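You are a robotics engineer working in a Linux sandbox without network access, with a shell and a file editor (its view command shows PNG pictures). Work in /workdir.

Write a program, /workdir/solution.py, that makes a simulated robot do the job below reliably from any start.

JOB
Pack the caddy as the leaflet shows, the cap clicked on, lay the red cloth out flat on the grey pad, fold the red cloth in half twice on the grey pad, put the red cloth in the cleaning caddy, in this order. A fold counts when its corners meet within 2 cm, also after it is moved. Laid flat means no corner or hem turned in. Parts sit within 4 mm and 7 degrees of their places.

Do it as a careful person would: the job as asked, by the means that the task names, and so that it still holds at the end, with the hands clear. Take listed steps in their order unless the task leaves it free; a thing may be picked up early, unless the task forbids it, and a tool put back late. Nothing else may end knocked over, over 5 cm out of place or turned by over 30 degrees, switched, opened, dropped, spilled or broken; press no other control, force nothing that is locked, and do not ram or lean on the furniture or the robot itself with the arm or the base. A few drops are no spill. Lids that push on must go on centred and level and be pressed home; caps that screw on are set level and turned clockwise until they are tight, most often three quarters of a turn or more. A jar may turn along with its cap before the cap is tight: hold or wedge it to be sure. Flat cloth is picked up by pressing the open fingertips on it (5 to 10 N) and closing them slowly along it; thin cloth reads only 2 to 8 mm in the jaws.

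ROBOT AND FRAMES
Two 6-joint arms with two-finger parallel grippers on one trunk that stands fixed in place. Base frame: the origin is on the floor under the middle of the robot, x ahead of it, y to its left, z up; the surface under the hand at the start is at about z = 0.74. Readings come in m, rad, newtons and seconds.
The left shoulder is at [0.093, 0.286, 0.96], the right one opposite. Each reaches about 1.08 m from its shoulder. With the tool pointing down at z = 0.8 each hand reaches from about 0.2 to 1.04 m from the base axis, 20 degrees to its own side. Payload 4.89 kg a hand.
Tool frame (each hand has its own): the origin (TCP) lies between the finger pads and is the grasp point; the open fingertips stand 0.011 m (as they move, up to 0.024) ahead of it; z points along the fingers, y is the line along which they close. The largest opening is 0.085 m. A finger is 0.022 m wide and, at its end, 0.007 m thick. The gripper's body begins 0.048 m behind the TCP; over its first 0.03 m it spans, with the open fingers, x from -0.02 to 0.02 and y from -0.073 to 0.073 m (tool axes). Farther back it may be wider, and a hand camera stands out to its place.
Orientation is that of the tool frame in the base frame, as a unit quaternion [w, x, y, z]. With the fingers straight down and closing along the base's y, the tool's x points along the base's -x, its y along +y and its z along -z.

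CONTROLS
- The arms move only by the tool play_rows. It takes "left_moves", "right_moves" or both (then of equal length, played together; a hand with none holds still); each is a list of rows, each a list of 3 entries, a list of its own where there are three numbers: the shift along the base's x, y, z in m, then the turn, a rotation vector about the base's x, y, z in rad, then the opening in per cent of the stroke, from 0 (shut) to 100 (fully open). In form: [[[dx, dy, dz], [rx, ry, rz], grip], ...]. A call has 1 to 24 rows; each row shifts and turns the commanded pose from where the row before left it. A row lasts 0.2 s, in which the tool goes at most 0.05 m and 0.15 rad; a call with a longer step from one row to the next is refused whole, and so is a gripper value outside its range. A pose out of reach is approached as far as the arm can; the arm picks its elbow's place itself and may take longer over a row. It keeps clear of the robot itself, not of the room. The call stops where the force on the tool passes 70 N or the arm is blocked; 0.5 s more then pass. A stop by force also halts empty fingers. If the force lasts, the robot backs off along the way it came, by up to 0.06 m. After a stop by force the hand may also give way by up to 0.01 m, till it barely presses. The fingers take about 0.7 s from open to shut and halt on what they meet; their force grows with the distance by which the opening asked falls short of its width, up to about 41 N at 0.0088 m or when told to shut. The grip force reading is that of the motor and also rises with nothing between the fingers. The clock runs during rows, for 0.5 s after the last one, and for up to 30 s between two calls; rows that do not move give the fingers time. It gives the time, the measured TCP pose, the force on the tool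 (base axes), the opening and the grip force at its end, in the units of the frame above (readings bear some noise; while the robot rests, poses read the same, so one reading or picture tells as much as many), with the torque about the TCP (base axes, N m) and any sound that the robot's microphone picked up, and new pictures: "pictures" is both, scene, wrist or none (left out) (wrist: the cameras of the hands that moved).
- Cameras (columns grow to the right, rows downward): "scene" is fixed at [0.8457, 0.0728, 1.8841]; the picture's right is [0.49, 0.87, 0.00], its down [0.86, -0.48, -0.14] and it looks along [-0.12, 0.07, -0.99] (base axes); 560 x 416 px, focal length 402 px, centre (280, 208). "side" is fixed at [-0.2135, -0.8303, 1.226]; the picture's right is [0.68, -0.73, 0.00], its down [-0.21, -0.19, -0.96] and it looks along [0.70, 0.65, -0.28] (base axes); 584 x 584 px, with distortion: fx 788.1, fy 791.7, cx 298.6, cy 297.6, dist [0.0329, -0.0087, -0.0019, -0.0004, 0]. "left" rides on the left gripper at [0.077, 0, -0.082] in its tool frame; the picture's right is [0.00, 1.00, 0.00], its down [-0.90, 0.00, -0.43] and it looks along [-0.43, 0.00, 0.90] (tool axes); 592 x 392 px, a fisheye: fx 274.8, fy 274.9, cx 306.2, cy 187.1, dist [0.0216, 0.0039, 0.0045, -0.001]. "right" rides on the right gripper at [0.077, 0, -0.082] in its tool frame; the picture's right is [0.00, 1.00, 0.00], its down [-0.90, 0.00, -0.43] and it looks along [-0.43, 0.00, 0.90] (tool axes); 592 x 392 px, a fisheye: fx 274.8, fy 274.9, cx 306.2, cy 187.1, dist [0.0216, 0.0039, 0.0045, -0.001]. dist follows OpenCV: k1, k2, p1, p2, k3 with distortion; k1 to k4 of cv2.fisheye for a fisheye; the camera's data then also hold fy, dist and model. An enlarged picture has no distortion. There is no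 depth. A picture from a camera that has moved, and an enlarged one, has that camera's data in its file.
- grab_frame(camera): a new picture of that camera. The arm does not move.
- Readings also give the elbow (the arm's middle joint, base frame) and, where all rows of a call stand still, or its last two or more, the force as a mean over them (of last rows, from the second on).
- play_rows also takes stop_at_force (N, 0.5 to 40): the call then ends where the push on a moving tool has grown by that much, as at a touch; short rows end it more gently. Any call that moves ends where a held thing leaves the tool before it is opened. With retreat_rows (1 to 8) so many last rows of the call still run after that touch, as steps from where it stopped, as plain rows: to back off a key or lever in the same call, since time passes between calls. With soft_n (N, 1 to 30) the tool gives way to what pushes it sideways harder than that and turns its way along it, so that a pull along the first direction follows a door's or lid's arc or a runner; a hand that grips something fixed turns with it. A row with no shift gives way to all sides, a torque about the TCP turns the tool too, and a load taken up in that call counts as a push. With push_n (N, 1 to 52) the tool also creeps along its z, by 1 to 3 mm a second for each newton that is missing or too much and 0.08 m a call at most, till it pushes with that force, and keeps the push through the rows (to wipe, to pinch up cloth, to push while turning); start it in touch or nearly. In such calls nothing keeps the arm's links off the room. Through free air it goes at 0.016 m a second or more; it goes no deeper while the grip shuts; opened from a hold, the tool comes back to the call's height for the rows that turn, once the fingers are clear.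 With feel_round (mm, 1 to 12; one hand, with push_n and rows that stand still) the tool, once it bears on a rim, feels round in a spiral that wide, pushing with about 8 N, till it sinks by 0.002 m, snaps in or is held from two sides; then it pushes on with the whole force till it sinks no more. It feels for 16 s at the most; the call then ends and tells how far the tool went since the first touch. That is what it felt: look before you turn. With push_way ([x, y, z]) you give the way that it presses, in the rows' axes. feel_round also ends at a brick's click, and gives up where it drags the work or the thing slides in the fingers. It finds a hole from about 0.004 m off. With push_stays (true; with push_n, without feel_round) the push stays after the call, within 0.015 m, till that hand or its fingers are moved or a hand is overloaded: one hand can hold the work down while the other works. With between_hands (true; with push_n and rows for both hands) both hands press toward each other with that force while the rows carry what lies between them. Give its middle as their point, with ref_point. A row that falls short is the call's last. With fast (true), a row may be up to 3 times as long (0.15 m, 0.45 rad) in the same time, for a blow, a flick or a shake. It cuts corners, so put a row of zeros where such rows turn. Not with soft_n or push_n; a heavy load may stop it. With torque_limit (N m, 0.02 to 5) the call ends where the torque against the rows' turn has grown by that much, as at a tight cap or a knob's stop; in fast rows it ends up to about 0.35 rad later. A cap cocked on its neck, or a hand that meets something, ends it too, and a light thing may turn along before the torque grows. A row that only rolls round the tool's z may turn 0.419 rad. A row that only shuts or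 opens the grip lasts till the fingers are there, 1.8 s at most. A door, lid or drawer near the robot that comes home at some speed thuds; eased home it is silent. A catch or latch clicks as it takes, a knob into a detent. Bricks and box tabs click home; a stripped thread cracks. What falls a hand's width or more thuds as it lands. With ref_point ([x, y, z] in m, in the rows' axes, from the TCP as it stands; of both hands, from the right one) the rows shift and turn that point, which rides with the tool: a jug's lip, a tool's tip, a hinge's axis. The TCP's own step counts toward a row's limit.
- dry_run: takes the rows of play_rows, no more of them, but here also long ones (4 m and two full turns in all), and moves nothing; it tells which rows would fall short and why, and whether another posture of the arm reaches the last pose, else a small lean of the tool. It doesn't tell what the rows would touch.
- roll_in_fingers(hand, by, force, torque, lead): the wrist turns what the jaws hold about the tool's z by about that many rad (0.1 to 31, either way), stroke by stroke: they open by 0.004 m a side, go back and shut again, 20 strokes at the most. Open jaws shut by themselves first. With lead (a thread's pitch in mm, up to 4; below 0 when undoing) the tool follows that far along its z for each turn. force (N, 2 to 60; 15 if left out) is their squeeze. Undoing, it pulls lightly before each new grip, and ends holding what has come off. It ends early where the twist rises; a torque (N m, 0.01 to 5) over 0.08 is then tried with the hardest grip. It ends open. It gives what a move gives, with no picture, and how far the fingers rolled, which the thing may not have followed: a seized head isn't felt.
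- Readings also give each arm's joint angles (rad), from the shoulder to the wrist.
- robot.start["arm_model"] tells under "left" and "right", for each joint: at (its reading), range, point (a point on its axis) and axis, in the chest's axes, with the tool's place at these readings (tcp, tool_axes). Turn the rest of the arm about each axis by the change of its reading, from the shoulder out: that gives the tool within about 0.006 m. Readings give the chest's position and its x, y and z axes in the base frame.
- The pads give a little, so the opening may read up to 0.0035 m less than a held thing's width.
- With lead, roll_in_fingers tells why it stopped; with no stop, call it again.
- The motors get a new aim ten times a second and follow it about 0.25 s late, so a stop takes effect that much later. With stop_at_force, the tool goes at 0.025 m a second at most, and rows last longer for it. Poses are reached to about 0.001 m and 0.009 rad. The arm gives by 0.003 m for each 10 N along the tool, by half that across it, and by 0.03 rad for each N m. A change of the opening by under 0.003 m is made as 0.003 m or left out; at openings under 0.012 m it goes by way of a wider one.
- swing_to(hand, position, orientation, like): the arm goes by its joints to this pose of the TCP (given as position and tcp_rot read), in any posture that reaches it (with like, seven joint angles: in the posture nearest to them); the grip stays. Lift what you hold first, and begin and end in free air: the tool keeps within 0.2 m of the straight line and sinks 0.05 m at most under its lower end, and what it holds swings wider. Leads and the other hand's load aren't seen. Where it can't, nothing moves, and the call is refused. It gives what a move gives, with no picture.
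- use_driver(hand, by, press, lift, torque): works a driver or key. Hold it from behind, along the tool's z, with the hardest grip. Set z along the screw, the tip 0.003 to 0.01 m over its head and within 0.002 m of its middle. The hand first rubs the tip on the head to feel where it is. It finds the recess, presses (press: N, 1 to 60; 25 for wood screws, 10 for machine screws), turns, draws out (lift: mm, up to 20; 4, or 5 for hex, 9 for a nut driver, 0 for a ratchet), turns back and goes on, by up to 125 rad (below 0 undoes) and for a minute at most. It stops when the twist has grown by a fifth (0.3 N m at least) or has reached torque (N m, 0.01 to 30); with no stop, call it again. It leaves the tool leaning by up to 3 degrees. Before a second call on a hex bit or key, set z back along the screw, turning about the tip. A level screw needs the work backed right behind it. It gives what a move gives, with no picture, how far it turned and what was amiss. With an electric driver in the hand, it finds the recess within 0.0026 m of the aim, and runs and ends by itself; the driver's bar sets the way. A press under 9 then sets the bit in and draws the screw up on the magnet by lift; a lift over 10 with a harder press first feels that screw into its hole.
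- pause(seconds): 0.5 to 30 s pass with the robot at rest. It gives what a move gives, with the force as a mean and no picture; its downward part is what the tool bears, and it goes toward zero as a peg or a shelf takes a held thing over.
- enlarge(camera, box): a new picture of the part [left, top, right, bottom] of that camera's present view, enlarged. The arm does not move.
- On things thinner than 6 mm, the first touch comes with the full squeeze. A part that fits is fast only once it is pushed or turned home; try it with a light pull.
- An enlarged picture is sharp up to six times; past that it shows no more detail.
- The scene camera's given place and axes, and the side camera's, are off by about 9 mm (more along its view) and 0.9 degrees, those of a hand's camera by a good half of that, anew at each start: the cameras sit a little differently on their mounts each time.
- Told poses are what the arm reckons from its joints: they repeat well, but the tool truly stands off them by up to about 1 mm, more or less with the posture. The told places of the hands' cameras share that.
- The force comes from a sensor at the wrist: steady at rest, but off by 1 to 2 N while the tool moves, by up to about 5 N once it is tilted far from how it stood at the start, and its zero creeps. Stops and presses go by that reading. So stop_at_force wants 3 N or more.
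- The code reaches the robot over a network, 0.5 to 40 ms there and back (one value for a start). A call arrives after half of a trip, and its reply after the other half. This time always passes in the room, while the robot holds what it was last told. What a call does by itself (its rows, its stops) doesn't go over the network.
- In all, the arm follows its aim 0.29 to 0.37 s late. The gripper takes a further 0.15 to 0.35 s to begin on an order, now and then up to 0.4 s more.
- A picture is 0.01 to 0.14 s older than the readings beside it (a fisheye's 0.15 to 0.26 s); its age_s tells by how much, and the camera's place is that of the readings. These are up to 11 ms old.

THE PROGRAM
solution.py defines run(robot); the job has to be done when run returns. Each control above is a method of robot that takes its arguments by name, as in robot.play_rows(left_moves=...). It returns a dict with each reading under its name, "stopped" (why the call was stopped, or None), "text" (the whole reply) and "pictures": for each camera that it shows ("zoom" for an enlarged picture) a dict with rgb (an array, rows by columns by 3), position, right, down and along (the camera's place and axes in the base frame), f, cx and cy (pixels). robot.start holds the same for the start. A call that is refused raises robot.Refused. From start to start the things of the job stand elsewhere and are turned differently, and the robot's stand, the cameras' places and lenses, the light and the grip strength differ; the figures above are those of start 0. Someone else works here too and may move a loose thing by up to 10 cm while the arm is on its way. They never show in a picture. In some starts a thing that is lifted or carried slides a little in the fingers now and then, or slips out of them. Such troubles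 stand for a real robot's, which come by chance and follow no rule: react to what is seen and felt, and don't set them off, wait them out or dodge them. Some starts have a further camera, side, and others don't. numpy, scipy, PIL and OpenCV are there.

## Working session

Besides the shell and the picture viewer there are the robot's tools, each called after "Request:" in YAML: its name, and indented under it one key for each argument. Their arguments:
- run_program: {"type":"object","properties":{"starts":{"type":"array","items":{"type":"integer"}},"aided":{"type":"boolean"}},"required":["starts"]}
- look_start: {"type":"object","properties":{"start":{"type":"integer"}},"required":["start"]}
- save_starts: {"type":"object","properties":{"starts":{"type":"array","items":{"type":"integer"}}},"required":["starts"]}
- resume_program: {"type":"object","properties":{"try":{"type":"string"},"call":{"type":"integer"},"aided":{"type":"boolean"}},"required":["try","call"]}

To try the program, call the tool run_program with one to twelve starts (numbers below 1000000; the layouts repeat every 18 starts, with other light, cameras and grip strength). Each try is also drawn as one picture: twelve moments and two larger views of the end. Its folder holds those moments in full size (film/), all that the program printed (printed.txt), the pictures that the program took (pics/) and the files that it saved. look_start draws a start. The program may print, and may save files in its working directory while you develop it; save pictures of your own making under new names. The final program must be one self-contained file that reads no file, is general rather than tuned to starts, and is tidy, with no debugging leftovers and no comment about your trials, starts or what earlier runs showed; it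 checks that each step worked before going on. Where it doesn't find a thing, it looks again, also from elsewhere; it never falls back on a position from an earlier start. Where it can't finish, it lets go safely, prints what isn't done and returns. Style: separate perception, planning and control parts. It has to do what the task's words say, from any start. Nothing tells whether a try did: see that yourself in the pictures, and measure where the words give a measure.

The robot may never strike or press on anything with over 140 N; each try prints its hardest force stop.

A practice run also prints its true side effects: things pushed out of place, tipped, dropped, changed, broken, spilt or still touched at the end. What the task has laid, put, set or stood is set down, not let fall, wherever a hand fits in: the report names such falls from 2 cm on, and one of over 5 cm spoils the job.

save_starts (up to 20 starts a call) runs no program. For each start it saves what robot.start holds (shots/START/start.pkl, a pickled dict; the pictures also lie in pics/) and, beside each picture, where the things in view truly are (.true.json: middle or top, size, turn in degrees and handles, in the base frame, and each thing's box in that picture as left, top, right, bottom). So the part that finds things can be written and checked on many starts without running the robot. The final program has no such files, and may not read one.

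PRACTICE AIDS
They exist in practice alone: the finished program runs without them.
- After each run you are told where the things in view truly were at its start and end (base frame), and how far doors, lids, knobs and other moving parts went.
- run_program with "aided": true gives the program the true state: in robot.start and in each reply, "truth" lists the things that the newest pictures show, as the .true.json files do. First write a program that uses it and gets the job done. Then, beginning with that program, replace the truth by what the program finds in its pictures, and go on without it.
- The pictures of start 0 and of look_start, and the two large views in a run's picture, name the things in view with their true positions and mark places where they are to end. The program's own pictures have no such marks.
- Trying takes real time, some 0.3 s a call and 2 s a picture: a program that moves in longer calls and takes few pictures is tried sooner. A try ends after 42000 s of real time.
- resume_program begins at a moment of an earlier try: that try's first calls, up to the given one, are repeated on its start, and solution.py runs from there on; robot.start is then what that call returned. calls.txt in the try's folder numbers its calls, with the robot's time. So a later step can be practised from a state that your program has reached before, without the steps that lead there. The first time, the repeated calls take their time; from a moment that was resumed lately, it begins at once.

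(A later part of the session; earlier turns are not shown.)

```bash
cd /workdir/dev; cat src/75_pack.py src/72_survey.py
```

```text
# ======================================================================================
# Control: packing the caddy
# ======================================================================================

CAP_DEPTH = 0.026


class Packer:
    """Takes each part to its seat."""

    def __init__(self, rig, room, survey):
        self.rig, self.room, self.survey = rig, room, survey

    def pack(self, part):
        room, planner = self.room, PartPlanner(part, self.rig.arms, self.room)
        problem = "it does not get there"
        for _ in range(14):
            try:
                if part not in room.loose:
                    self.survey.find(part)
                if self.in_seat(part) and self.finish(part):
                    room.packed.add(part)
                    del room.loose[part]
                    return
                if part is CAP and not self.survey.cap_known:
                    self.survey.check_cap()
                transfer = planner.first_transfer(room.loose[part])
                if transfer: log(part.name, transfer.hand, transfer.source.p, transfer.target.p, round(transfer.cost, 1), transfer.grasp.width, transfer.grasp.depth)  #D
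                if transfer is None:
                    self.rake(part, *planner.raking(room.loose[part]))
                elif self.pick(part, transfer):
                    self.deliver(part, transfer)
            except Trouble as trouble:
                problem = trouble
                log("TROUBLE", trouble)  #D
                self.free_hands()
                room.loose.pop(part, None)
        raise Trouble("the %s is not packed: %s" % (part.name, problem))

    def in_seat(self, part, proud=0.025):
        """Whether the part stands in its place, at most this much too high."""
        pose, seat = self.room.loose[part], self.room.seat(part)
        return (np.linalg.norm((pose.p - seat.p)[:2]) < 0.007 and pose.p[2] - seat.p[2] < proud
                and part.offset(pose, seat)[1] < 0.14)

    def finish(self, part):
        """Presses the cap on, or a part home that stands proud; tells whether it then sits well."""
        if part is CAP or not self.in_seat(part, 0.004):
            self.press(part, (20.0, 35.0, 50.0) if part is CAP else (8.0,))
            self.room.loose.pop(part)
            self.survey.check_seat(part)
            if part not in self.room.loose:
                raise Trouble("the %s has left its place" % part.name)
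        return self.in_seat(part, 0.005)

    def rake(self, part, hand, tool, way):
        """Sets the shut fingertips on the part and draws it along."""
        rig = self.rig
        log("  RAKE", hand, tool.p, way)  #D
        rig.park(other_hand(hand))
        rig.travel(hand, tool.raised(0.06), 0.0)
        rig.move({hand: tool.raised(0.025)}, step=0.01, stop_at_force=4.0)
        rig.move({hand: tool}, step=0.002, stop_at_force=4.0)
        rig.move({hand: rig.pose(hand).shifted(RAKE * way)}, step=0.004, stop_at_force=12.0)
        rig.move({hand: rig.arms[hand].drawn_in(rig.pose(hand).raised(0.06))})
        del self.room.loose[part]

    def pick(self, part, transfer):
        """Takes the part up, unless it turns out to be elsewhere."""
        rig, hand, grasp, source = self.rig, transfer.hand, transfer.grasp, transfer.source
        rig.park(other_hand(hand))
        for high in (True, False):
            ready = backed_off(source @ grasp.tool, STAND_OFF)
            if high:
                lowest = placed_balls(ready, STROKE)[:, 2].min()
                ready = rig.arms[hand].drawn_in(ready.raised(max(self.room.table + 0.16 - lowest, 0.03)))
            rig.travel(hand, ready, grasp.opening)
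            source = part.nearest_twin(self.survey.check_loose(hand, part), source)
            shift, twist = part.offset(source, transfer.source)
            if shift > 0.012 or twist > 0.2:
                return False
        tool = source @ grasp.tool
        rig.move({hand: backed_off(tool, STAND_OFF - 0.01)})
        if rig.move({hand: tool}, step=0.005, stop_at_force=8.0):
            raise Trouble("the fingers met something on their way to the %s" % part.name)
        del self.room.loose[part]
        rig.grip({hand: grasp.closing})
        held = rig.pose(hand).inverse() @ source
        rig.loads[hand] = (part, grasp.tool.inverse().shifted((held.p - grasp.tool.inverse().p) * [1, 0, 1]))
        log("  held", part.name, off(rig, part, rig.pose(hand) @ rig.loads[hand][1]))  #D
        self.check_grip(hand, grasp)
        rig.move({hand: rig.pose(hand).raised(0.045)}, step=0.015)
        self.check_grip(hand, grasp)
        return True

    def holding(self, hand):
        return self.rig.squeeze(hand) > 3.0 and self.rig.gap(hand) > self.rig.asked[hand] + 0.0008

    def check_grip(self, hand, grasp):
        if not self.holding(hand) or self.rig.gap(hand) > grasp.width + 0.003:
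            part, self.rig.loads[hand] = self.rig.loads[hand][0], None
            raise Trouble("the fingers do not hold the %s" % part.name)

    def carrying(self, hand, pose):
        """The tool's pose that puts the held part at this pose."""
        return pose @ self.rig.loads[hand][1].inverse()

    def deliver(self, part, transfer):
        """Puts the held part where the transfer ends."""
        if np.linalg.norm(transfer.target.p - self.room.seat(part).p) > 0.03:
            self.set_down(transfer.hand, transfer.target, transfer.grasp.opening)
        else:
            self.insert(transfer.hand, part, transfer)
            self.release(transfer.hand, transfer.grasp.width + 0.014)
            self.survey.check_seat(part)

    def set_down(self, hand, target, opening):
        rig = self.rig
        tool = self.carrying(hand, target)
        rig.travel(hand, tool.raised(SLIDE + 0.015))
        if not rig.move({hand: tool.raised(0.005)}, step=0.004, stop_at_force=4.0):
            rig.move({hand: tool.raised(-0.006)}, step=0.0015, stop_at_force=3.0)
        part = rig.loads[hand][0]
        self.room.loose[part], self.survey.views[part] = target, []
        self.release(hand, opening)

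    def release(self, hand, opening):
        rig = self.rig
        rig.grip({hand: opening})
        rig.loads[hand] = None
        rig.move({hand: rig.arms[hand].drawn_in(backed_off(rig.pose(hand), STAND_OFF))}, step=0.02)

    def insert(self, hand, part, transfer):
        rig, room = self.rig, self.room
        depth = CAP_DEPTH if part is CAP else Caddy.SOCKET_DEPTH

        def seated():
            return self.carrying(hand, part.nearest_twin(room.seat(part), transfer.target))

        for _ in range(2):
            for _ in range(3):
                rig.travel(hand, seated().raised(depth + SLIDE + 0.005))
                self.check_grip(hand, transfer.grasp)
                if self.survey.check_caddy(hand, room.seat(part).raised(depth).p) < 0.01:
                    break
            if self.lower(hand, seated(), depth):
                return
            rig.move({hand: rig.pose(hand).raised(SLIDE)}, step=0.01)
        raise Trouble("the %s does not go into its place" % part.name)

    def lower(self, hand, seated, depth):
        """Lowers the held part by touch, as it may have slid down in the fingers; tells if it went in."""
        rig = self.rig

        def height():
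            return rig.pose(hand).p[2] - seated.p[2]

        rig.move({hand: seated.raised(depth + SLIDE)}, step=0.01)
        touched = (rig.move({hand: seated.raised(depth + 0.005)}, step=0.004, stop_at_force=4.0)
                   or rig.move({hand: seated.raised(depth - 0.008)}, step=0.0015, stop_at_force=4.0))
        rim = max(height(), depth)
        log("  lowered", touched, round(1000 * height(), 1))  #D
        if touched and not rig.heard("snap"):
            rig.grip({hand: rig.asked[hand]}, rows=2, push_n=9.0, feel_round=3.0, push_way=[0, 0, -1])
        if rig.heard("snap"):
            return True
        if height() > rim - 0.0015:
            return False
        rig.move({hand: rig.pose(hand).raised(0.006 - height())}, step=0.004, stop_at_force=12.0)
        if rig.heard("snap"):
            return True
        rig.move({hand: rig.pose(hand).raised(-0.004 - height())}, step=0.0015, stop_at_force=8.0)
        log("  down", round(1000 * height(), 1))  #D
        return rig.heard("snap") or height() < rim - 0.004

    def press(self, part, forces):
        """Presses a part home with the shut fingertips, harder and harder until it clicks."""
        rig, room = self.rig, self.room

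        def on_top():
            top = room.seat(part).raised(part.size[2] / 2 + finger_reach(0.0)).p
            return Pose(top, tool_axes(rig.arms["right"].outward(top)))

        rig.park("left")
        rig.travel("right", on_top().raised(0.06), 0.0)
        self.survey.check_caddy("right", room.seat(part).p)
        rig.move({"right": on_top().raised(0.035)}, step=0.02)
        if not rig.move({"right": on_top().raised(0.008)}, step=0.004, stop_at_force=4.0):
            rig.move({"right": on_top().raised(-0.005)}, step=0.002, stop_at_force=4.0)
        for force in forces:
            rig.grip({"right": 0.0}, rows=6, push_n=force)
            if rig.heard("snap", "click"):
                break
        rig.move({"right": on_top().raised(0.06)}, step=0.02)

    def free_hands(self):
        """Sets a held part down on the pad, and backs the hands away from where they worked."""
        rig = self.rig
        for hand in HANDS:
            if rig.loads[hand] and self.holding(hand):
                part, held = rig.loads[hand]
                grasp = Grasp(held.inverse(), rig.gap(hand) + 0.005, 0.0, 0.019)
                place = PartPlanner(part, rig.arms, self.room).resting_place(hand, grasp)
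                self.set_down(hand, place, grasp.opening)
            elif not rig.parked(hand):
                self.release(hand, min(rig.gap(hand) + 0.015, STROKE))
# ======================================================================================
# Control: looking
# ======================================================================================

FAIR_FIT, GOOD_FIT, SURE_FIT = 0.55, 0.68, 0.79


class Survey:
    """Takes pictures, and keeps the room up to date with what they show."""

    def __init__(self, rig, room):
        self.rig, self.room = rig, room
        self.views = {part: [] for part in PARTS}
        self.cap_known = False

    def begin(self):
        """Finds the pad, and from its outline how each camera sits on its mount."""
        rig, room = self.rig, self.room
        rig.move(PARKING)
        for _ in range(3):
            scene = rig.look("scene")
            room.pad = Pad.spot(scene)
            if room.pad:
                break
        else:
            raise Trouble("the grey pad is not to be seen")
        seen, room.leaflet = room.pad, spot_leaflet(scene, room.pad)
        for _ in range(2):
            views = self.pad_views("left", 1.0) + self.pad_views("right", -1.0)
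            guess = next(filter(None, map(Pad.spot, views)), room.pad)
            room.pad, shares = calibrate(guess, views, 0.05, 0.01)
            log("calibrated", room.pad.p, np.round(shares, 2))  #D
            if np.median(shares) > 0.6:
                break
        room.pad = calibrate(self.touch_pad(), views, 0.005)[0]
        log("touched", room.pad.p)  #D
        rig.park()
        aim_camera(scene, seen.p, room.pad.p)
        calibrate(room.pad, [rig.zoom("scene", room.pad.p, 0.56)], 1e-5)
        room.outline = spot_table(scene, room.table)

    def touch_pad(self):
        """The pad's pose, with its height as the shut fingertips feel it."""
        rig, pad = self.rig, self.room.pad
        tool = Pose(pad.apply([-0.08, -0.06, finger_reach(0.0)]), tool_axes())
        rig.travel("right", tool.raised(0.04), 0.0)
        touched = (rig.move({"right": tool.raised(0.006)}, step=0.005, stop_at_force=4.0)
                   or rig.move({"right": tool.raised(-0.008)}, step=0.001, stop_at_force=3.0))
        height = rig.pose("right").p[2] - tool.p[2]
        rig.move({"right": tool.raised(0.04)})
        return pad.raised(height) if touched and abs(height) < 0.006 else pad

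    def pad_views(self, hand, side):
        rig, views = self.rig, []
        rig.park(other_hand(hand))
        for yaws, leans in (((0.0,), (0.45,)), ((-1.5 * side, -1.2 * side), (-0.2, 0.0, 0.2)),
                            ((0.0,), (-0.1, 0.1)), ((1.5 * side, 1.2 * side), (-0.2, 0.0, 0.2)),
                            ((2.6 * side, 2.2 * side), (-0.5, -0.7))):
            pose = plan_look(rig.arms[hand], rig.cameras[hand].mount, self.room.pad.p, 0.38,
                             self.room, yaws, leans)
            if pose:
                rig.travel(hand, pose)
                views.append(rig.look(hand))
        return views

    def screened(self, view, without=None):
        return view.behind(self.room.boxes(without, cloth=False))

    def overview(self):
        """Finds the caddy, the leaflet, the loose parts and the cloth with the scene camera."""
        rig, room = self.rig, self.room
        rig.park()
        scene = rig.look("scene")
        room.leaflet = spot_leaflet(scene, room.pad)
        rough = Caddy.spot(scene, room.table) or room.caddy
        if rough is None:
            raise Trouble("the caddy is not to be seen")
        room.caddy = rough
        zooms = [rig.zoom("scene", rough.raised(Caddy.HEIGHT).p, 0.42)]
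        room.caddy = Caddy.refine(rough, [zooms[0].behind(room.part_boxes())], 0.01)[0]
        earlier, room.loose = room.loose, {}
        for part in (BOTTLE, ERASER, BRUSH, CAP):
            if part in room.packed:
                continue
            hints = [scene.on_level(middle, room.table + 0.02)
                     for middle in colour_blobs(self.screened(scene), part.key, room.outline)[:3]]
            best = FAIR_FIT
            for hint in ([earlier[part].p] if part in earlier else []) + hints:
                view = next((z for z in zooms if z.frames(hint, 75)), None)
                if view is None:
                    view = rig.zoom("scene", hint, 0.42)
                    zooms.append(view)
                best = max(best, self.spot(part, view, best))
                if best > SURE_FIT:
                    break
        room.heap = spot_heap(scene.behind(room.part_boxes()), room.table, room.outline)
        told(self)  #D

    def cloth(self):
        """Finds the caddy and the cloth, and takes the cloth's shape from an enlarged view."""
        rig, room = self.rig, self.room
        for _ in range(3):
            self.overview()
            if room.heap:
                middle = at_height(room.heap.pose.p, room.level_at(room.heap.pose.p) + 0.002)
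                size = max(2 * np.linalg.norm(room.heap.half[:2]) + 0.06, 0.3)
                sheet = Sheet(rig.zoom("scene", middle, size).behind(room.part_boxes() + [room.leaflet]),
                              middle, size + 0.04, room.outline)
                if sheet.share:
                    return sheet
        raise Trouble("the cloth is not to be seen")

    def spot(self, part, view, least):
        """Seeks a part in a view and notes its pose if the fit passes least; returns the fit, or zero."""
        view = self.screened(view, part)
        pose, score = spot_part(part, view, self.room.outline, self.room.level_at)
        log("  spot", part.name, view.camera.name, round(score, 2), pose and pose.p)  #D
        if score > least:
            self.room.loose[part], self.views[part] = pose, [view]
            self.cap_known &= part is not CAP
        return score if score > least else 0.0

    def peer(self, hand, point, distance, **choices):
        """Takes the hand's camera to where it looks at the point; tells whether it could."""
        rig = self.rig
        pose = plan_look(rig.arms[hand], rig.cameras[hand].mount, point, distance, self.room, **choices)
        if pose:
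            rig.park(other_hand(hand))
            rig.travel(hand, pose, STROKE)
        return pose is not None

    def find(self, part):
        """Looks for a part with the scene camera, then with the hands' cameras all over the table."""
        rig, room = self.rig, self.room
        self.overview()
        seat = room.seat(part)
        if part not in room.loose or np.linalg.norm((room.loose[part].p - seat.p)[:2]) < 0.03:
            self.check_seat(part)
        for y, x in itertools.product((0.3, 0.0, -0.3, 0.55, -0.55), (-0.08, 0.16)):
            hand, point = HANDS[y < 0], room.pad.apply([x, y, 0.0])
            if part not in room.loose and self.peer(hand, point, 0.4):
                self.spot(part, rig.zoom(hand, point, 0.42), GOOD_FIT)
        if part not in room.loose:
            raise Trouble("the %s is not to be seen" % part.name)

    def close_up(self, hand, part, pose):
        return self.screened(self.rig.zoom(hand, pose.p, 1.1 * part.size.max() + 0.05), part)

    def check_loose(self, hand, part):
        """Takes a close look at a loose part, and finds it anew if it has been moved."""
        room = self.room
        view = self.close_up(hand, part, room.loose[part])
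        pose, score = refine_part(part, room.loose[part], [view])
        unmoved = np.linalg.norm(pose.p - room.loose[part].p) < 0.004
        log("  check", part.name, round(score, 2), off(self.rig, part, pose))  #D
        if score > GOOD_FIT:
            self.views[part] = self.views[part][-2:] + [view] if unmoved else [view]
            room.loose[part] = refine_part(part, pose, self.views[part], reaches=(0.004, 0.003))[0]
            log("  joint", len(self.views[part]), off(self.rig, part, room.loose[part]))  #D
            return room.loose[part]
        propped, score = refine_part(part, pose, self.views[part][-2:] + [view],
                                     (0.01, 0.01, 0.01, 0.2, 0.2, 0.2), (0.015, 0.008, 0.004, 0.002))
        log("  propped", round(score, 2), off(self.rig, part, propped))  #D
        if not self.spot(part, self.rig.zoom(hand, pose.p, 0.4), max(score - 0.05, FAIR_FIT)):
            if score < GOOD_FIT:
                del room.loose[part]
                raise Trouble("the %s is not where it was seen" % part.name)
            room.loose[part], self.views[part] = propped, self.views[part] + [view]
        return room.loose[part]

    def check_cap(self):
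        """Looks at an end of the loose cap, to tell its open end from its top."""
        rig, room = self.rig, self.room
        cap = room.loose[CAP]
        for hand in sorted(HANDS, key=lambda h: np.linalg.norm(cap.p - rig.arms[h].base)):
            endwise = wrap(bearing(cap.R[:, 2]) - rig.arms[hand].outward(cap.p), math.pi)
            choices = {} if abs(cap.R[2, 2]) > 0.7 else dict(
                yaws=endwise + np.array([0.0, 0.5, -0.5, 0.8, -0.8]), leans=(0.35, 0.6))
            if self.peer(hand, cap.p, 0.22, **choices):
                cap = self.check_loose(hand, CAP)
                view = self.views[CAP][-1]
                seen = refine_part(CAP, cap, [view], reaches=(0.003, 0.0015))[0]
                facing = cap.R[:, 2] @ unit(view.pose.p - cap.p)
                log("  hollow", round(hollowness(view, seen), 2), round(facing, 2))  #D
                if abs(facing) > 0.3:
                    if (hollowness(view, seen) > 0.2) == (facing > 0):
                        room.loose[CAP] = Pose(cap.p, cap.R * [1, -1, -1])
                    self.cap_known = True
                    return

    def check_caddy(self, hand, point):
        """Takes a close look at the caddy round a point; returns how far that point has moved."""
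        rig, room = self.rig, self.room
        part, held = rig.loads[hand] or (None, None)
        screens = room.part_boxes(part) + (part.boxes(rig.pose(hand) @ held) if part else [])
        before = room.caddy
        pose, share = Caddy.refine(before, [rig.zoom(hand, point, 0.3).behind(screens)])
        log("  caddy", round(share, 2), caddy_off(rig, pose))  #D
        if share < FAIR_FIT:
            wide = rig.look(hand).behind(screens)
            guesses = [before, Caddy.spot(rig.look("scene"), room.table), Caddy.spot(wide, room.table)]
            pose, share = max((Caddy.refine(guess, [wide], 0.02) for guess in guesses if guess),
                              key=lambda fit: fit[1])
            log("  caddy anew", round(share, 2), caddy_off(rig, pose))  #D
            if share < 0.4:
                raise Trouble("the caddy is not where it was seen")
        room.caddy = pose
        return np.linalg.norm((pose @ before.inverse()).apply(point) - point)

    def track_caddy(self, screen):
        """Looks past the hands and a screen at the caddy; returns how its tray has shifted."""
        rig, room = self.rig, self.room
        before, screens = room.caddy, room.part_boxes() + [screen]
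        pose, share = Caddy.refine(before, [rig.zoom("scene", before.p, 0.42).behind(screens)], 0.01)
        log("  tracked", round(share, 2), caddy_off(rig, pose))  #D
        if share < FAIR_FIT:
            guess = Caddy.spot(rig.look("scene"), room.table) or before
            pose, share = Caddy.refine(guess, [rig.zoom("scene", guess.p, 0.42).behind([screen])], 0.02)
            log("  tracked anew", round(share, 2), caddy_off(rig, pose))  #D
        if share > FAIR_FIT:
            room.caddy = pose
        return room.caddy.apply(Caddy.TRAY_MIDDLE) - before.apply(Caddy.TRAY_MIDDLE)

    def check_seat(self, part):
        """Looks at a part's place; a part that is seen there counts as loose at that pose."""
        room = self.room
        elsewhere, room.loose[part] = room.loose.get(part), room.seat(part).raised(0.01)
        reached = self.peer("right", room.seat(part).p, 0.24, leans=np.arange(0.2, 0.9, 0.1))
        del room.loose[part]
        if not reached:
            raise Trouble("the caddy is out of reach")
        self.check_caddy("right", room.seat(part).p)
        seat = room.seat(part)
        view = self.close_up("right", part, seat)
        fits = [refine_part(part, seat.raised(height), [view], (0.001, 0.001, 0.004, 0.03, 0.03, 0.05),
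                            (0.006, 0.004, 0.002)) for height in (0.0, 0.01, 0.02)]
        pose, score = max(fits, key=lambda fit: fit[1] - 4.0 * abs(fit[0].p[2] - seat.p[2]))
        log("  seated", part.name, [round(f[1], 2) for f in fits], (pose.p - seat.p) * 1000, round(part.offset(pose, seat)[1], 3), off(self.rig, part, pose))  #D
        if score > 0.45:
            room.loose[part], self.views[part] = pose, []
        elif elsewhere:
            room.loose[part] = elsewhere
```

```bash
cd /workdir; for s in 0 1 2 4 7 11 14 15 16; do echo "=== $s"; awk '/CHECKPOINT eraser/{f=1} /CHECKPOINT brush/{exit} f{print}' runs/030_start$s/log.txt | grep -E "^dusting|held|caddy|lowered|down|feel_round|seated" | cut -c1-200; done; cat dev/src/35_parts.py | sed -n 1,120p
```

```text
=== 0
overview caddy err [-0.6 -1.8  0.7] yaw -0.7/-90.0 heap (array([0.7823, 0.2429, 0.7703]), array([0.1109, 0.0477, 0.03  ])) 
dusting brush right [0.6494 0.3493 0.7483] [ 0.8725 -0.3731  0.8162] 4.6 0.038 -0.001
  held dusting brush err [0.4 1.4 0.3] tilt 89.9/90
  caddy 0.99 err [-0.1  0.3  0.7] yaw -0.7/-90.0
  lowered False 26.1
  down -1.5
  caddy 0.72 err [ 0.  -0.4  0.7] yaw -0.7/-90.0
  seated dusting brush [np.float64(0.57), np.float64(0.29), np.float64(0.29)] [-1.9284  0.6908  1.1072] 0.024 err [-2.7 -0.9  1.3] tilt 1.3/0
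=== 1
overview caddy err [-0.4 -1.6 -1. ] yaw 0.2/-90.0 heap (array([0.748 , 0.1361, 0.7696]), array([0.1192, 0.0551, 0.03  ])) 
dusting brush right [0.6441 0.1459 0.7476] [ 0.8748 -0.5183  0.8145] 4.9 0.038 -0.001
  held dusting brush err [-0.3  1.7 -0.4] tilt 89.8/90
  caddy 0.93 err [-0.7  0.6 -0.4] yaw 0.1/-90.0
  lowered False 26.7
  down -1.4
  caddy 0.68 err [-0.5  0.3  0. ] yaw -0.0/-90.0
  seated dusting brush [np.float64(0.54), np.float64(0.24), np.float64(0.23)] [-1.6922  1.4264  0.5925] 0.017 err [-2.2  0.7  0.1] tilt 1.0/0
=== 2
overview caddy err [ 0.  -1.2 -0.3] yaw 0.4/-90.0 heap (array([0.7637, 0.2897, 0.7698]), array([0.1188, 0.0443, 0.03  ])) 
dusting brush right [0.6478 0.2192 0.7478] [ 0.8755 -0.4174  0.8152] 4.8 0.038 -0.001
  held dusting brush err [-1.7  1.5 -0.2] tilt 89.9/90
  caddy 0.94 err [-1.2 -1.  -0.4] yaw 0.3/-90.0
  lowered False 25.6
  down -0.9
  caddy 0.68 err [-1.3 -0.3  0. ] yaw 0.2/-90.0
  seated dusting brush [np.float64(0.54), np.float64(0.27), np.float64(0.27)] [-2.2045 -0.3151  1.2221] 0.034 err [-2.2 -0.1  0.7] tilt 1.7/0
=== 4
overview caddy err [-0.5 -0.7  0.8] yaw -0.1/-90.0 heap (array([0.7933, 0.2483, 0.7707]), array([0.1088, 0.0386, 0.03  ])) 
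dusting brush right [0.6488 0.3178 0.7487] [ 0.8744 -0.3678  0.8163] 4.6 0.038 -0.001
  held dusting brush err [0.9 1.9 0.7] tilt 89.7/90
  caddy 1.0 err [1.4 2.1 0.7] yaw -0.4/-90.0
  lowered False 25.8
  down -1.2
  caddy 0.7 err [0.7 0.9 0.8] yaw -0.2/-90.0
  seated dusting brush [np.float64(0.54), np.float64(0.32), np.float64(0.28)] [-1.4051  0.5394  1.3439] 0.032 err [-2.   0.   1.6] tilt 1.7/0
=== 7
overview caddy err [ 1.2 -1.3  0.7] yaw 0.4/-90.0 heap (array([0.7554, 0.2776, 0.7699]), array([0.0572, 0.1077, 0.03  ])) 
dusting brush right [0.6596 0.3153 0.7479] [ 0.8767 -0.3677  0.8162] 5.0 0.038 -0.001
  held dusting brush err [-0.6  1.8 -0.1] tilt 90.0/90
  caddy 0.9 err [-0.7 -0.7  0.1] yaw 0.2/-90.0
  lowered False 26.2
  down -1.0
  caddy 0.66 err [-0.6 -0.6  0.4] yaw 0.2/-90.0
  seated dusting brush [np.float64(0.55), np.float64(0.27), np.float64(0.29)] [-2.0762 -0.6128  1.007 ] 0.032 err [-1.4  0.2  0.9] tilt 1.8/0
=== 11
overview caddy err [-1.8 -0.7  0.6] yaw -0.1/-90.0 heap (array([0.746 , 0.4041, 0.7703]), array([0.1164, 0.0515, 0.03  ])) 
dusting brush right [0.6475 0.3465 0.7483] [ 0.8731 -0.3179  0.8161] 4.9 0.038 -0.001
  held dusting brush err [-0.4  2.2  0.3] tilt 90.0/90
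    t326.0 22  r [ 0.8115 -0.2637  0.9745] gap 30.0 gf 0 F [-0.8  2.4  0.9] STOP stopped in row 19 (right hand): the held thing left the tool; the commanded pose is now the measured one 
TROUBLE stopped in row 19 (right hand): the held thing left the tool; the commanded pose is now the measured one
overview caddy err [-1.8 -0.7  0.6] yaw -0.1/-90.0 heap (array([0.746 , 0.4041, 0.7703]), array([0.1164, 0.0515, 0.03  ])) 
dusting brush right [ 0.7428 -0.2376  0.7543] [ 0.8731 -0.3178  0.8161] 4.5 0.038 -0.001
  held dusting brush err [-0.8  4.9  0.3] tilt 89.9/90
  caddy 1.0 err [-1.4  1.2  0.5] yaw -0.1/-90.0
  lowered False 26.1
  down -2.9
  caddy 0.69 err [-1.2  0.5  0.8] yaw -0.1/-90.0
  seated dusting brush [np.float64(0.57), np.float64(0.28), np.float64(0.31)] [-1.568  -0.4182  1.0018] 0.041 err [-1.9 -0.1  1.3] tilt 2.3/0
=== 14
overview caddy err [ 0.1 -1.2  0.7] yaw -0.2/-90.0 heap (array([0.7572, 0.3122, 0.7705]), array([0.0792, 0.1039, 0.03  ])) 
dusting brush right [0.6714 0.3167 0.7485] [ 0.8749 -0.3185  0.8162] 5.0 0.038 -0.001
  held dusting brush err [0.6 1.7 0.5] tilt 89.8/90
  caddy 1.0 err [1.2 1.6 0.6] yaw -0.2/-90.0
  lowered False 25.5
  down -1.7
  caddy 0.73 err [0.8 0.8 0.8] yaw -0.1/-90.0
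  seated dusting brush [np.float64(0.56), np.float64(0.29), np.float64(0.3)] [-1.4659 -0.1847  1.3309] 0.034 err [-0.8  0.4  1.6] tilt 1.9/0
=== 15
overview caddy err [ 1.1 -0.4  0.1] yaw -0.0/-90.0 heap (array([0.7801, 0.1222, 0.7698]), array([0.0534, 0.1117, 0.03  ])) 
dusting brush right [0.6723 0.1455 0.7478] [ 0.8761 -0.5174  0.8156] 4.7 0.038 -0.001
dusting brush right [0.6217 0.2026 0.7478] [ 0.8761 -0.5174  0.8156] 4.6 0.038 -0.001
  held dusting brush err [ 1.4  3.  -0.2] tilt 89.9/90
  caddy 0.94 err [ 1.4  0.4 -0.3] yaw -0.0/-90.0
  lowered False 26.4
  down -2.1
  caddy 0.68 err [ 1.   0.4 -0.1] yaw -0.1/-90.0
  seated dusting brush [np.float64(0.56), np.float64(0.25), np.float64(0.24)] [-1.6412 -0.0861  0.7562] 0.017 err [-0.7  1.1  0.1] tilt 0.9/0
=== 16
overview caddy err [ 1.4  0.2 -0.9] yaw 0.4/-90.0 heap (array([0.7371, 0.2438, 0.7697]), array([0.118 , 0.0494, 0.03  ])) 
dusting brush right [0.6498 0.3017 0.7477] [ 0.8789 -0.415   0.8146] 4.9 0.038 -0.001
  held dusting brush err [ 1.2  1.4 -0.3] tilt 89.7/90
  caddy 0.98 err [-0.1  0.2  0.3] yaw 0.7/-90.0
  lowered False 25.7
  down -2.0
  caddy 0.76 err [0.2 0.5 0.6] yaw 0.5/-90.0
  seated dusting brush [np.float64(0.54), np.float64(0.27), np.float64(0.29)] [-1.6134  0.3448  1.2317] 0.035 err [-1.8  0.7  1.4] tilt 1.7/0
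# ======================================================================================
# Perception: the loose parts
# ======================================================================================

def lathe(*profile):
    """Corners of a solid of revolution about z, from pairs of radius and height."""
    angles = np.arange(32) * math.pi / 16
    return [[r * math.cos(a), r * math.sin(a), z] for r, z in profile for a in angles]


def brick(x, y, z):
    return list(itertools.product(x, y, z))


class Piece:
    """A convex piece of a part, of one colour; joined names the faces that others cover."""

    def __init__(self, corners, colour, tint=None, joined=(), label=(1.0, 1.0)):
        hull = ConvexHull(corners)
        self.corners, self.colour, self.tint, self.label = hull.points, colour, tint, label
        self.faces = hull.equations
        self.planes = np.unique(hull.equations.round(7), axis=0)
        self.bare = ~(self.faces[:, :3] @ np.reshape(joined, (-1, 3)).T > 0.999).any(1)
        self.face, slot = np.divmod(np.arange(3 * len(self.faces)), 3)
        self.neighbour = hull.neighbors[self.face, slot]
        self.apex, self.a, self.b = (hull.points[hull.simplices[self.face, (slot + k) % 3]]
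                                     for k in range(3))

    def entry(self, eye, rays):
        """How far each ray runs from the eye to this piece; infinity where it misses."""
        height = self.planes[:, :3] @ eye + self.planes[:, 3]
        slope = rays @ self.planes[:, :3].T
        slope[np.abs(slope) < 1e-9] = 1e-9
        reach = -height / slope
        enters = np.where(slope < 0, reach, 0.0).max(1)
        return np.where(enters < np.where(slope > 0, reach, np.inf).min(1), enters, np.inf)

    def outline(self, eye):
        """Edges round the faces that show from the eye."""
        shown = self.bare & (self.faces[:, :3] @ eye + self.faces[:, 3] > 0)
        rim = np.flatnonzero(shown[self.face] & ~shown[self.neighbour])
        lengths = np.linalg.norm(self.b[rim] - self.a[rim], axis=1)
        counts = np.ceil(lengths / 0.003).astype(int)
        share = np.concatenate([[]] + [(np.arange(n) + 0.5) / n for n in counts])[:, None]
        a, b, apex = (np.repeat(v[rim], counts, axis=0) for v in (self.a, self.b, self.apex))
        along = (b - a) / np.repeat(lengths, counts)[:, None]
        out = (a - apex) - along * ((a - apex) * along).sum(1, keepdims=True)
        points = a + share * (b - a)
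        edges = Edges(points, along, out / np.linalg.norm(out, axis=1, keepdims=True), self.tint)
        return edges.only(~self.labelled(points))

    def labelled(self, points):
        return (points[:, 2] > self.label[0]) & (points[:, 2] < self.label[1])


class Part:
    """A loose part; its frame lies in its middle, and z points up when it is in its place.

    rests lists the part's axes that can point up as it lies or stands, the wanted one first;
    grips lists (point, closing axis, width, squeeze) for the fingers; twins lists the turns that
    leave it as it is, or is None for a round part."""

    def __init__(self, name, pieces, rests, grips, twins):
        self.name, self.pieces, self.grips = name, pieces, grips
        self.round = twins is None
        self.twins = [turn(UP * k * math.pi / 12) for k in range(24)] if self.round else twins
        self.corners = np.vstack([p.corners for p in pieces])
        self.size = np.ptp(self.corners, axis=0)
        self.rests = [turn(unit(np.cross(up, UP) + [1e-9, 0, 0]) * math.acos(up[2])) for up in rests]
        self.key = pieces[0].colour
        grid = np.stack(np.meshgrid(*[np.linspace(-s / 2 + 0.006, s / 2 - 0.006, max(2, int(s / 0.011)))
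                                      for s in self.size]), -1).reshape(-1, 3)
        depth = np.max([-(grid @ p.planes[:, :3].T + p.planes[:, 3]).max(1) for p in pieces], axis=0)
        self.balls = np.column_stack([grid, np.full(len(grid), 0.007)])[depth > -0.003]

    def resting(self, R, point, level):
        """The pose in which the part, turned by R, rests on this level over the point."""
        return Pose(at_height(point, level - (self.corners @ R[2]).min()), R)

    def lowest(self, pose):
        return pose.p[2] + (self.corners @ pose.R[2]).min()

    def boxes(self, pose):
        return [Box(pose @ Pose((p.corners.min(0) + p.corners.max(0)) / 2),
                    np.ptp(p.corners, axis=0), self.round) for p in self.pieces]

    def nearest_twin(self, pose, like):
        """The pose that looks like the first and is turned most like the second."""
        if self.round:
            tilt = np.cross(like.R[:, 2], pose.R[:, 2])
            angle = math.atan2(np.linalg.norm(tilt), like.R[:, 2] @ pose.R[:, 2])
            return Pose(pose.p, turn(unit(tilt + 1e-9 * like.R[:, 0]) * angle) @ like.R)
        return Pose(pose.p, max((pose.R @ t for t in self.twins),
                                key=lambda R: np.trace(R.T @ like.R)))

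    def offset(self, pose, other):
        """How far (m, rad) the part is from one pose to the other."""
        return (np.linalg.norm(pose.p - other.p),
                np.linalg.norm(turn_between(self.nearest_twin(pose, other).R, other.R)))

    def balls_at(self, pose):
        return np.column_stack([pose.apply(self.balls[:, :3]), self.balls[:, 3]])

    def first_hits(self, eye, rays):
        """The piece that each ray meets first (-1 for none), and how far away."""
        reach = np.array([p.entry(eye, rays) for p in self.pieces])
        return np.where(np.isfinite(reach.min(0)), reach.argmin(0), -1), reach.min(0)

    def edges(self, eye):
        edges = Edges()
        for piece in self.pieces:
            if piece.tint is None:
                continue
            outline = piece.outline(eye)
            if not len(outline.points):
                continue
            away = outline.points - eye
            distance = np.linalg.norm(away, axis=1)
            rays = away / distance[:, None]
            _, reach = self.first_hits(eye, rays)
```

```bash
cd /workdir/dev; cat src/57_grasps.py; sed -n 1,110p src/30_fixtures.py
```

```text
# ======================================================================================
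# Planning: grasps, and the moves that take a part to its seat
# ======================================================================================

STAND_OFF, RAKE = 0.07, 0.05
CAMERA_AXIS = unit([-0.43, 0.0, 0.9])


def backed_off(tool, distance):
    return tool.shifted(-distance * tool.R[:, 2])


class Grasp:
    """Where the tool is in a part's frame; depth is how far the fingertips pass the grip point."""

    def __init__(self, tool, width, squeeze, depth):
        self.tool, self.width, self.depth = tool, width, depth
        self.opening, self.closing = min(width + 0.02, STROKE), width - squeeze
        side, tip = width / 2 + 0.007, finger_reach(width)
        self.fingertips = np.array(brick((-0.011, 0.011), (-side, side), (tip,)))

    @classmethod
    def all_of(cls, part):
        grasps, shape = [], Boxes(part.boxes(Pose(np.zeros(3))))
        for point, axis, width, squeeze in part.grips:
            for angle, depth in itertools.product(np.radians(np.arange(0, 360, 10)),
                                                  (0.019, 0.013, 0.008, 0.003, -0.001)):
                along = turn(angle * np.array(axis)) @ -UP
                tool = Pose(np.array(point) - along * (finger_reach(width) - depth),
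                            np.column_stack([np.cross(axis, along), axis, along]))
                grasp = cls(tool, width, squeeze, depth)
                if shape.gap(placed_balls(tool, grasp.opening)) > 0.003:
                    grasps.append(grasp)
        return grasps


class Transfer:
    """One hand takes a part from one pose to another; each is the twin that the grasp refers to."""

    def __init__(self, hand, grasp, source, target, cost):
        self.hand, self.grasp, self.source, self.target, self.cost = hand, grasp, source, target, cost


class PartPlanner:
    """Finds the hands and grasps that take one part to its seat, by way of the pad if need be."""

    def __init__(self, part, arms, room):
        self.part, self.arms, self.room = part, arms, room
        self.grasps = Grasp.all_of(part)

    def cost(self, arm, grasp, tool, hard, soft):
        """How awkward it is to hold the part with the tool at this pose; None where it cannot be."""
        if tool.R[2, 2] > -0.3 or abs(tool.R[2, 1]) > 0.14 or not arm.reaches(tool):
            return None
        spare, roll, _ = arm.posture(tool)
        if abs(roll) > arm.roll_limit - 0.25:
            return None
        tips = tool.apply(grasp.fingertips)
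        ground = (tips[:, 2] - self.room.level_at(tips)).min()
        if ground < 0.0015 or not (arm.reaches(backed_off(tool, STAND_OFF), 0.008)
                                   and arm.reaches(tool.raised(0.072), 0.006)):
            return None
        balls = arm.balls(tool, grasp.opening)
        body = balls[(balls[:, :3] - tool.p) @ tool.R[:, 2] < -0.02]
        swept = np.vstack([balls, placed_balls(backed_off(tool, 0.035), grasp.opening),
                           placed_balls(backed_off(tool, STAND_OFF), grasp.opening)])
        free = min(hard.gap(swept), (body[:, 2] - body[:, 3]).min() - self.room.pad.p[2])
        if free < 0.003:
            return None
        slant = math.acos(-tool.R[2] @ CAMERA_AXIS)
        return (0.5 * math.acos(-tool.R[2, 2]) ** 2 + 0.25 * slant ** 2 + 0.03 * roll ** 2
                + 60 * max(0.02 - free, 0) + 30 * max(0.035 - spare, 0)
                + 10 * np.clip(0.01 - soft.gap(swept), 0, 0.04)
                + 30 * (0.019 - grasp.depth) + 60 * max(0.004 - ground, 0) + 3 * abs(tool.R[2, 1]))

    def holds(self, pose):
        """For each hand and grasp that can hold the part at this pose: the cost and the best twin."""
        hard = Boxes(self.room.boxes(without=self.part, cloth=False))
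        soft = Boxes([self.room.heap] if self.room.heap else [])
        options = {}
        for hand, arm in self.arms.items():
            if np.linalg.norm(pose.p - arm.base) > 1.16:
                continue
            for twin in (Pose(pose.p, pose.R @ t) for t in self.part.twins):
                for grasp in self.grasps:
                    cost = self.cost(arm, grasp, twin @ grasp.tool, hard, soft)
                    if cost is not None and cost < options.get((hand, grasp), (np.inf,))[0]:
                        options[hand, grasp] = (cost, twin)
        return options

    def relay_point(self):
        """A free place on the pad that both hands reach."""
        boxes = Boxes(self.room.boxes(without=self.part))
        points = self.room.pad.apply(brick(np.arange(-0.1, 0.11, 0.02), np.arange(-0.1, 0.11, 0.02), (0,)))
        farthest = np.max([np.linalg.norm(points - arm.base, axis=1) for arm in self.arms.values()], axis=0)
        return points[np.argmin(farthest - 3 * np.minimum(boxes.distances(points + 0.02 * UP), 0.11))]

    def first_transfer(self, pose):
        """The first move of the cheapest sequence from this pose to the seat; None if there is none."""
        places = [pose, self.room.seat(self.part)]
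        options = [self.holds(p) for p in places]
        if not options[0]:
            return None
        point = self.relay_point()
        for number, rest in enumerate([None] + self.part.rests[:2]):
            if rest is not None:
                alike = self.part.round and rest[2, 2] > 0.9
                stops = [self.part.resting(turn(UP * yaw) @ rest, point, point[2])
                         for yaw in ([0.0] if alike else np.radians(np.arange(0, 360, 30)))]
                options += [self.holds(stop) for stop in stops]
            transfer, total = self.cheapest(options)
            if transfer and (number or total < 4.5):
                return transfer
        return None

    @staticmethod
    def cheapest(options):
        """Shortest way from the first place to the second: its first move, and its cost."""
        def link(a, b):
            key = min(a.keys() & b.keys(), key=lambda k: a[k][0] + b[k][0], default=None)
            return key and Transfer(*key, a[key][1], b[key][1], 2.0 + a[key][0] + b[key][0])

        queue, done, order = [(0.0, 0, 0, None)], set(), itertools.count(1)
        while queue:
            total, _, place, first = heapq.heappop(queue)
            if place == 1:
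                return first, total
            if place not in done:
                done.add(place)
                for other in set(range(len(options))) - done:
                    move = link(options[place], options[other])
                    if move:
                        heapq.heappush(queue, (total + move.cost, next(order), other, first or move))
        return None, np.inf

    def raking(self, pose):
        """A hand, and the poses between which its shut fingertips draw the part out of a tight place."""
        part, room = self.part, self.room
        hard, balls = Boxes(room.boxes(without=part, cloth=False)), part.balls_at(pose)
        top, home = (balls[:, 2] + balls[:, 3]).max(), bearing(room.pad.p - pose.p)
        rolls = part.round and abs(pose.R[2, 2]) < 0.5

        def awkward(way):
            free = hard.gap(part.balls_at(pose.shifted(RAKE * way)))
            return abs(wrap(bearing(way) - home)) + 2 * rolls * abs(way @ pose.R[:, 2]) - 40 * min(free, 0.025)

        ways = sorted(map(heading, home + np.arange(-2.0, 2.1, 0.25)), key=awkward)
        for way, lean, hand in itertools.product(ways[:8], np.arange(0.0, 1.1, 0.15), HANDS):
            point, arm = at_height(pose.p, top - 0.004), self.arms[hand]
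            if rolls:
                across = way - (way @ pose.R[:, 2]) * pose.R[:, 2]
                point += -0.35 * part.size[0] * across - 0.2 * part.size[0] * UP
            R = tool_axes(arm.outward(point), lean)
            tool = Pose(point - finger_reach(0.0) * R[:, 2], R)
            stages = [tool.raised(0.06), tool, tool.shifted(RAKE * way)]
            if all(arm.reaches(q, 0.006) and hard.gap(arm.balls(q, 0.0)) > 0.0 for q in stages):
                return hand, tool, way
        raise Trouble("no hand can take the %s where it is" % part.name)

    def resting_place(self, hand, grasp):
        """Where on the pad this hand can set the part down, as it holds it."""
        point, options = self.relay_point(), []
        hard = Boxes(self.room.boxes(without=self.part, cloth=False))
        for (number, rest), twin, yaw in itertools.product(
                enumerate(self.part.rests), self.part.twins, np.radians(np.arange(0, 360, 30))):
            pose = self.part.resting(turn(UP * yaw) @ rest @ twin, point, point[2] + 0.002)
            cost = self.cost(self.arms[hand], grasp, pose @ grasp.tool, hard, Boxes([]))
            if cost is not None:
                options.append((cost + number, pose.raised(-0.002)))
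        if not options:
            raise Trouble("there is no place to set the %s down" % self.part.name)
        return min(options, key=lambda option: option[0])[1]
# ======================================================================================
# Perception: the pad, the caddy and the leaflet
# ======================================================================================

TABLE_HEIGHT = 0.74
WORK_AREA = ((0.9, 0.0, TABLE_HEIGHT), (0.9, 1.7))


def best_rectangle(plan, inside, around, size, yaws):
    """The level pose of a rectangle that is full of one mask and ringed by another."""
    reach = int(np.hypot(*size) / 2 / plan.step) + 8
    grid = np.stack(np.meshgrid(*[np.arange(-reach, reach + 1)] * 2), -1) * plan.step
    best = (-1.0, None)
    for yaw in yaws:
        beyond = (np.abs(grid @ turn(UP * yaw)[:2, :2]) - np.array(size) / 2).max(-1)
        body, ring = beyond < 0, (beyond > 0) & (beyond < 0.015)
        score = sum(share * cv2.filter2D(mask.astype(np.float32), -1,
                                         (kernel / kernel.sum()).astype(np.float32),
                                         borderType=cv2.BORDER_CONSTANT)
                    for share, mask, kernel in ((0.6, inside, body), (0.4, around, ring)))
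        _, top, _, cell = cv2.minMaxLoc(score)
        if top > best[0]:
            best = (top, Pose(plan.point(cell), turn(UP * yaw)))
    return best


class Pad:
    """The grey pad; its frame lies in the middle of its top."""

    SIDE, THICKNESS = 0.356, 0.004

    @classmethod
    def edges(cls, eye):
        edges = Edges.frame(np.zeros(3), [cls.SIDE] * 2, NOT_GREEN, 0.008)
        flank_shows = ((eye - edges.points) * edges.outward).sum(1) > 0
        edges.points[flank_shows, 2] = -cls.THICKNESS
        return edges

    @classmethod
    def spot(cls, view):
        plan = Plan(*WORK_AREA, 0.005)
        colours = Colours(plan.picture(view))
        score, pose = best_rectangle(plan, colours.dark & plan.seen(view), colours.green,
                                     [cls.SIDE] * 2, np.radians(np.arange(-45, 45, 3)))
        return pose.raised(cls.THICKNESS) if score > 0.6 else None


def calibrate(pad, views, pad_doubt, height_doubt=1e-5):
    """Fits the pad's pose, and the way each camera sits on its mount, to views of the pad.

    Returns the pose and, for each view, the share of the pad's outline that fits."""
    cameras = list({v.camera.name: v.camera for v in views}.values())
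    before = {c.name: c.correction for c in cameras}
    doubt = np.concatenate([[pad_doubt, pad_doubt, height_doubt, 4 * pad_doubt]] + [
        [0.004] * 3 + [0.008] * 3 if c.name in HANDS else [0.01] * 3 + [0.02] * 3 for c in cameras])

    def unpack(x):
        return (pad.nudged(np.array([x[0], x[1], x[2], 0, 0, x[3]])),
                {c.name: before[c.name].nudged(x[4 + 6 * i:10 + 6 * i])
                 for i, c in enumerate(cameras)})

    def misses(x):
        pose, corrections = unpack(x)
        return np.concatenate([m.misses(pose, m.view.told @ corrections[m.view.camera.name])
                               for m in matches])

    x, pose = np.zeros(len(doubt)), pad
    for reach in (0.022, 0.014, 0.008, 0.004, 0.003):
        matches = [Matches(v, pose, Pad.edges(pose.inverse().apply(v.pose.p)), reach) for v in views]
        x = solve(misses, doubt, x, 0.4 * reach)
        pose, corrections = unpack(x)
        for camera in cameras:
            camera.correction = corrections[camera.name]
    return pose, [(np.abs(m.misses(pose)) < 0.0012).sum() / max(m.tried, 1) for m in matches]


def aim_camera(view, seen, true):
    """Turns the view's camera on its mount so that what it saw at one point lies at another."""
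    a, b = (unit(view.pose.inverse().apply(p)) for p in (seen, true))
    view.camera.correction = view.camera.correction @ Pose(np.zeros(3), turn(np.cross(a, b)))


class Caddy:
    """The caddy; its frame lies under its middle, with x toward the block of sockets."""

    SIZE, BLOCK, HEIGHT = (0.28, 0.224), 0.07, 0.042
    WALL, WALL_HEIGHT, FLOOR, SOCKET_DEPTH = 0.007, 0.028, 0.006, 0.034
    TRAY_MIDDLE = np.array([-0.031, 0.0, FLOOR])
    ROUND_SOCKET = np.array([0.105, 0.068, HEIGHT])
    WIDE_SOCKET = np.array([0.105, -0.003, HEIGHT])
    SMALL_SOCKET = np.array([0.105, -0.072, HEIGHT])

    @classmethod
    def edges(cls, eye):
        edges = (Edges.ring(cls.ROUND_SOCKET, 0.022, BRIGHT, inward=True)
                 + Edges.frame(cls.WIDE_SOCKET, (0.047, 0.027), BRIGHT, 0.003, inward=True)
                 + Edges.frame(cls.SMALL_SOCKET, (0.018, 0.018), BRIGHT, 0.002, inward=True))
        top = Edges.frame(np.array([0.105, 0.0, cls.HEIGHT]), (cls.BLOCK, cls.SIZE[1]), WOODEN)
        top = top.only((top.outward[:, 0] > -0.5) & (((eye - top.points) * top.outward).sum(1) < 0))
        foot = Edges.frame(np.zeros(3), cls.SIZE, WOODEN, 0.008)
        return edges + top + foot.only(((eye - foot.points) * foot.outward).sum(1) > 0.02)

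    @classmethod
    def spot(cls, view, table):
        plan = Plan(at_height(WORK_AREA[0], table + 0.025), WORK_AREA[1], 0.005)
        colours = Colours(plan.picture(view))
        score, pose = best_rectangle(plan, colours.wood, ~colours.wood, cls.SIZE,
                                     np.radians(np.arange(-90, 90, 4)))
        if score < 0.65:
            return None
```

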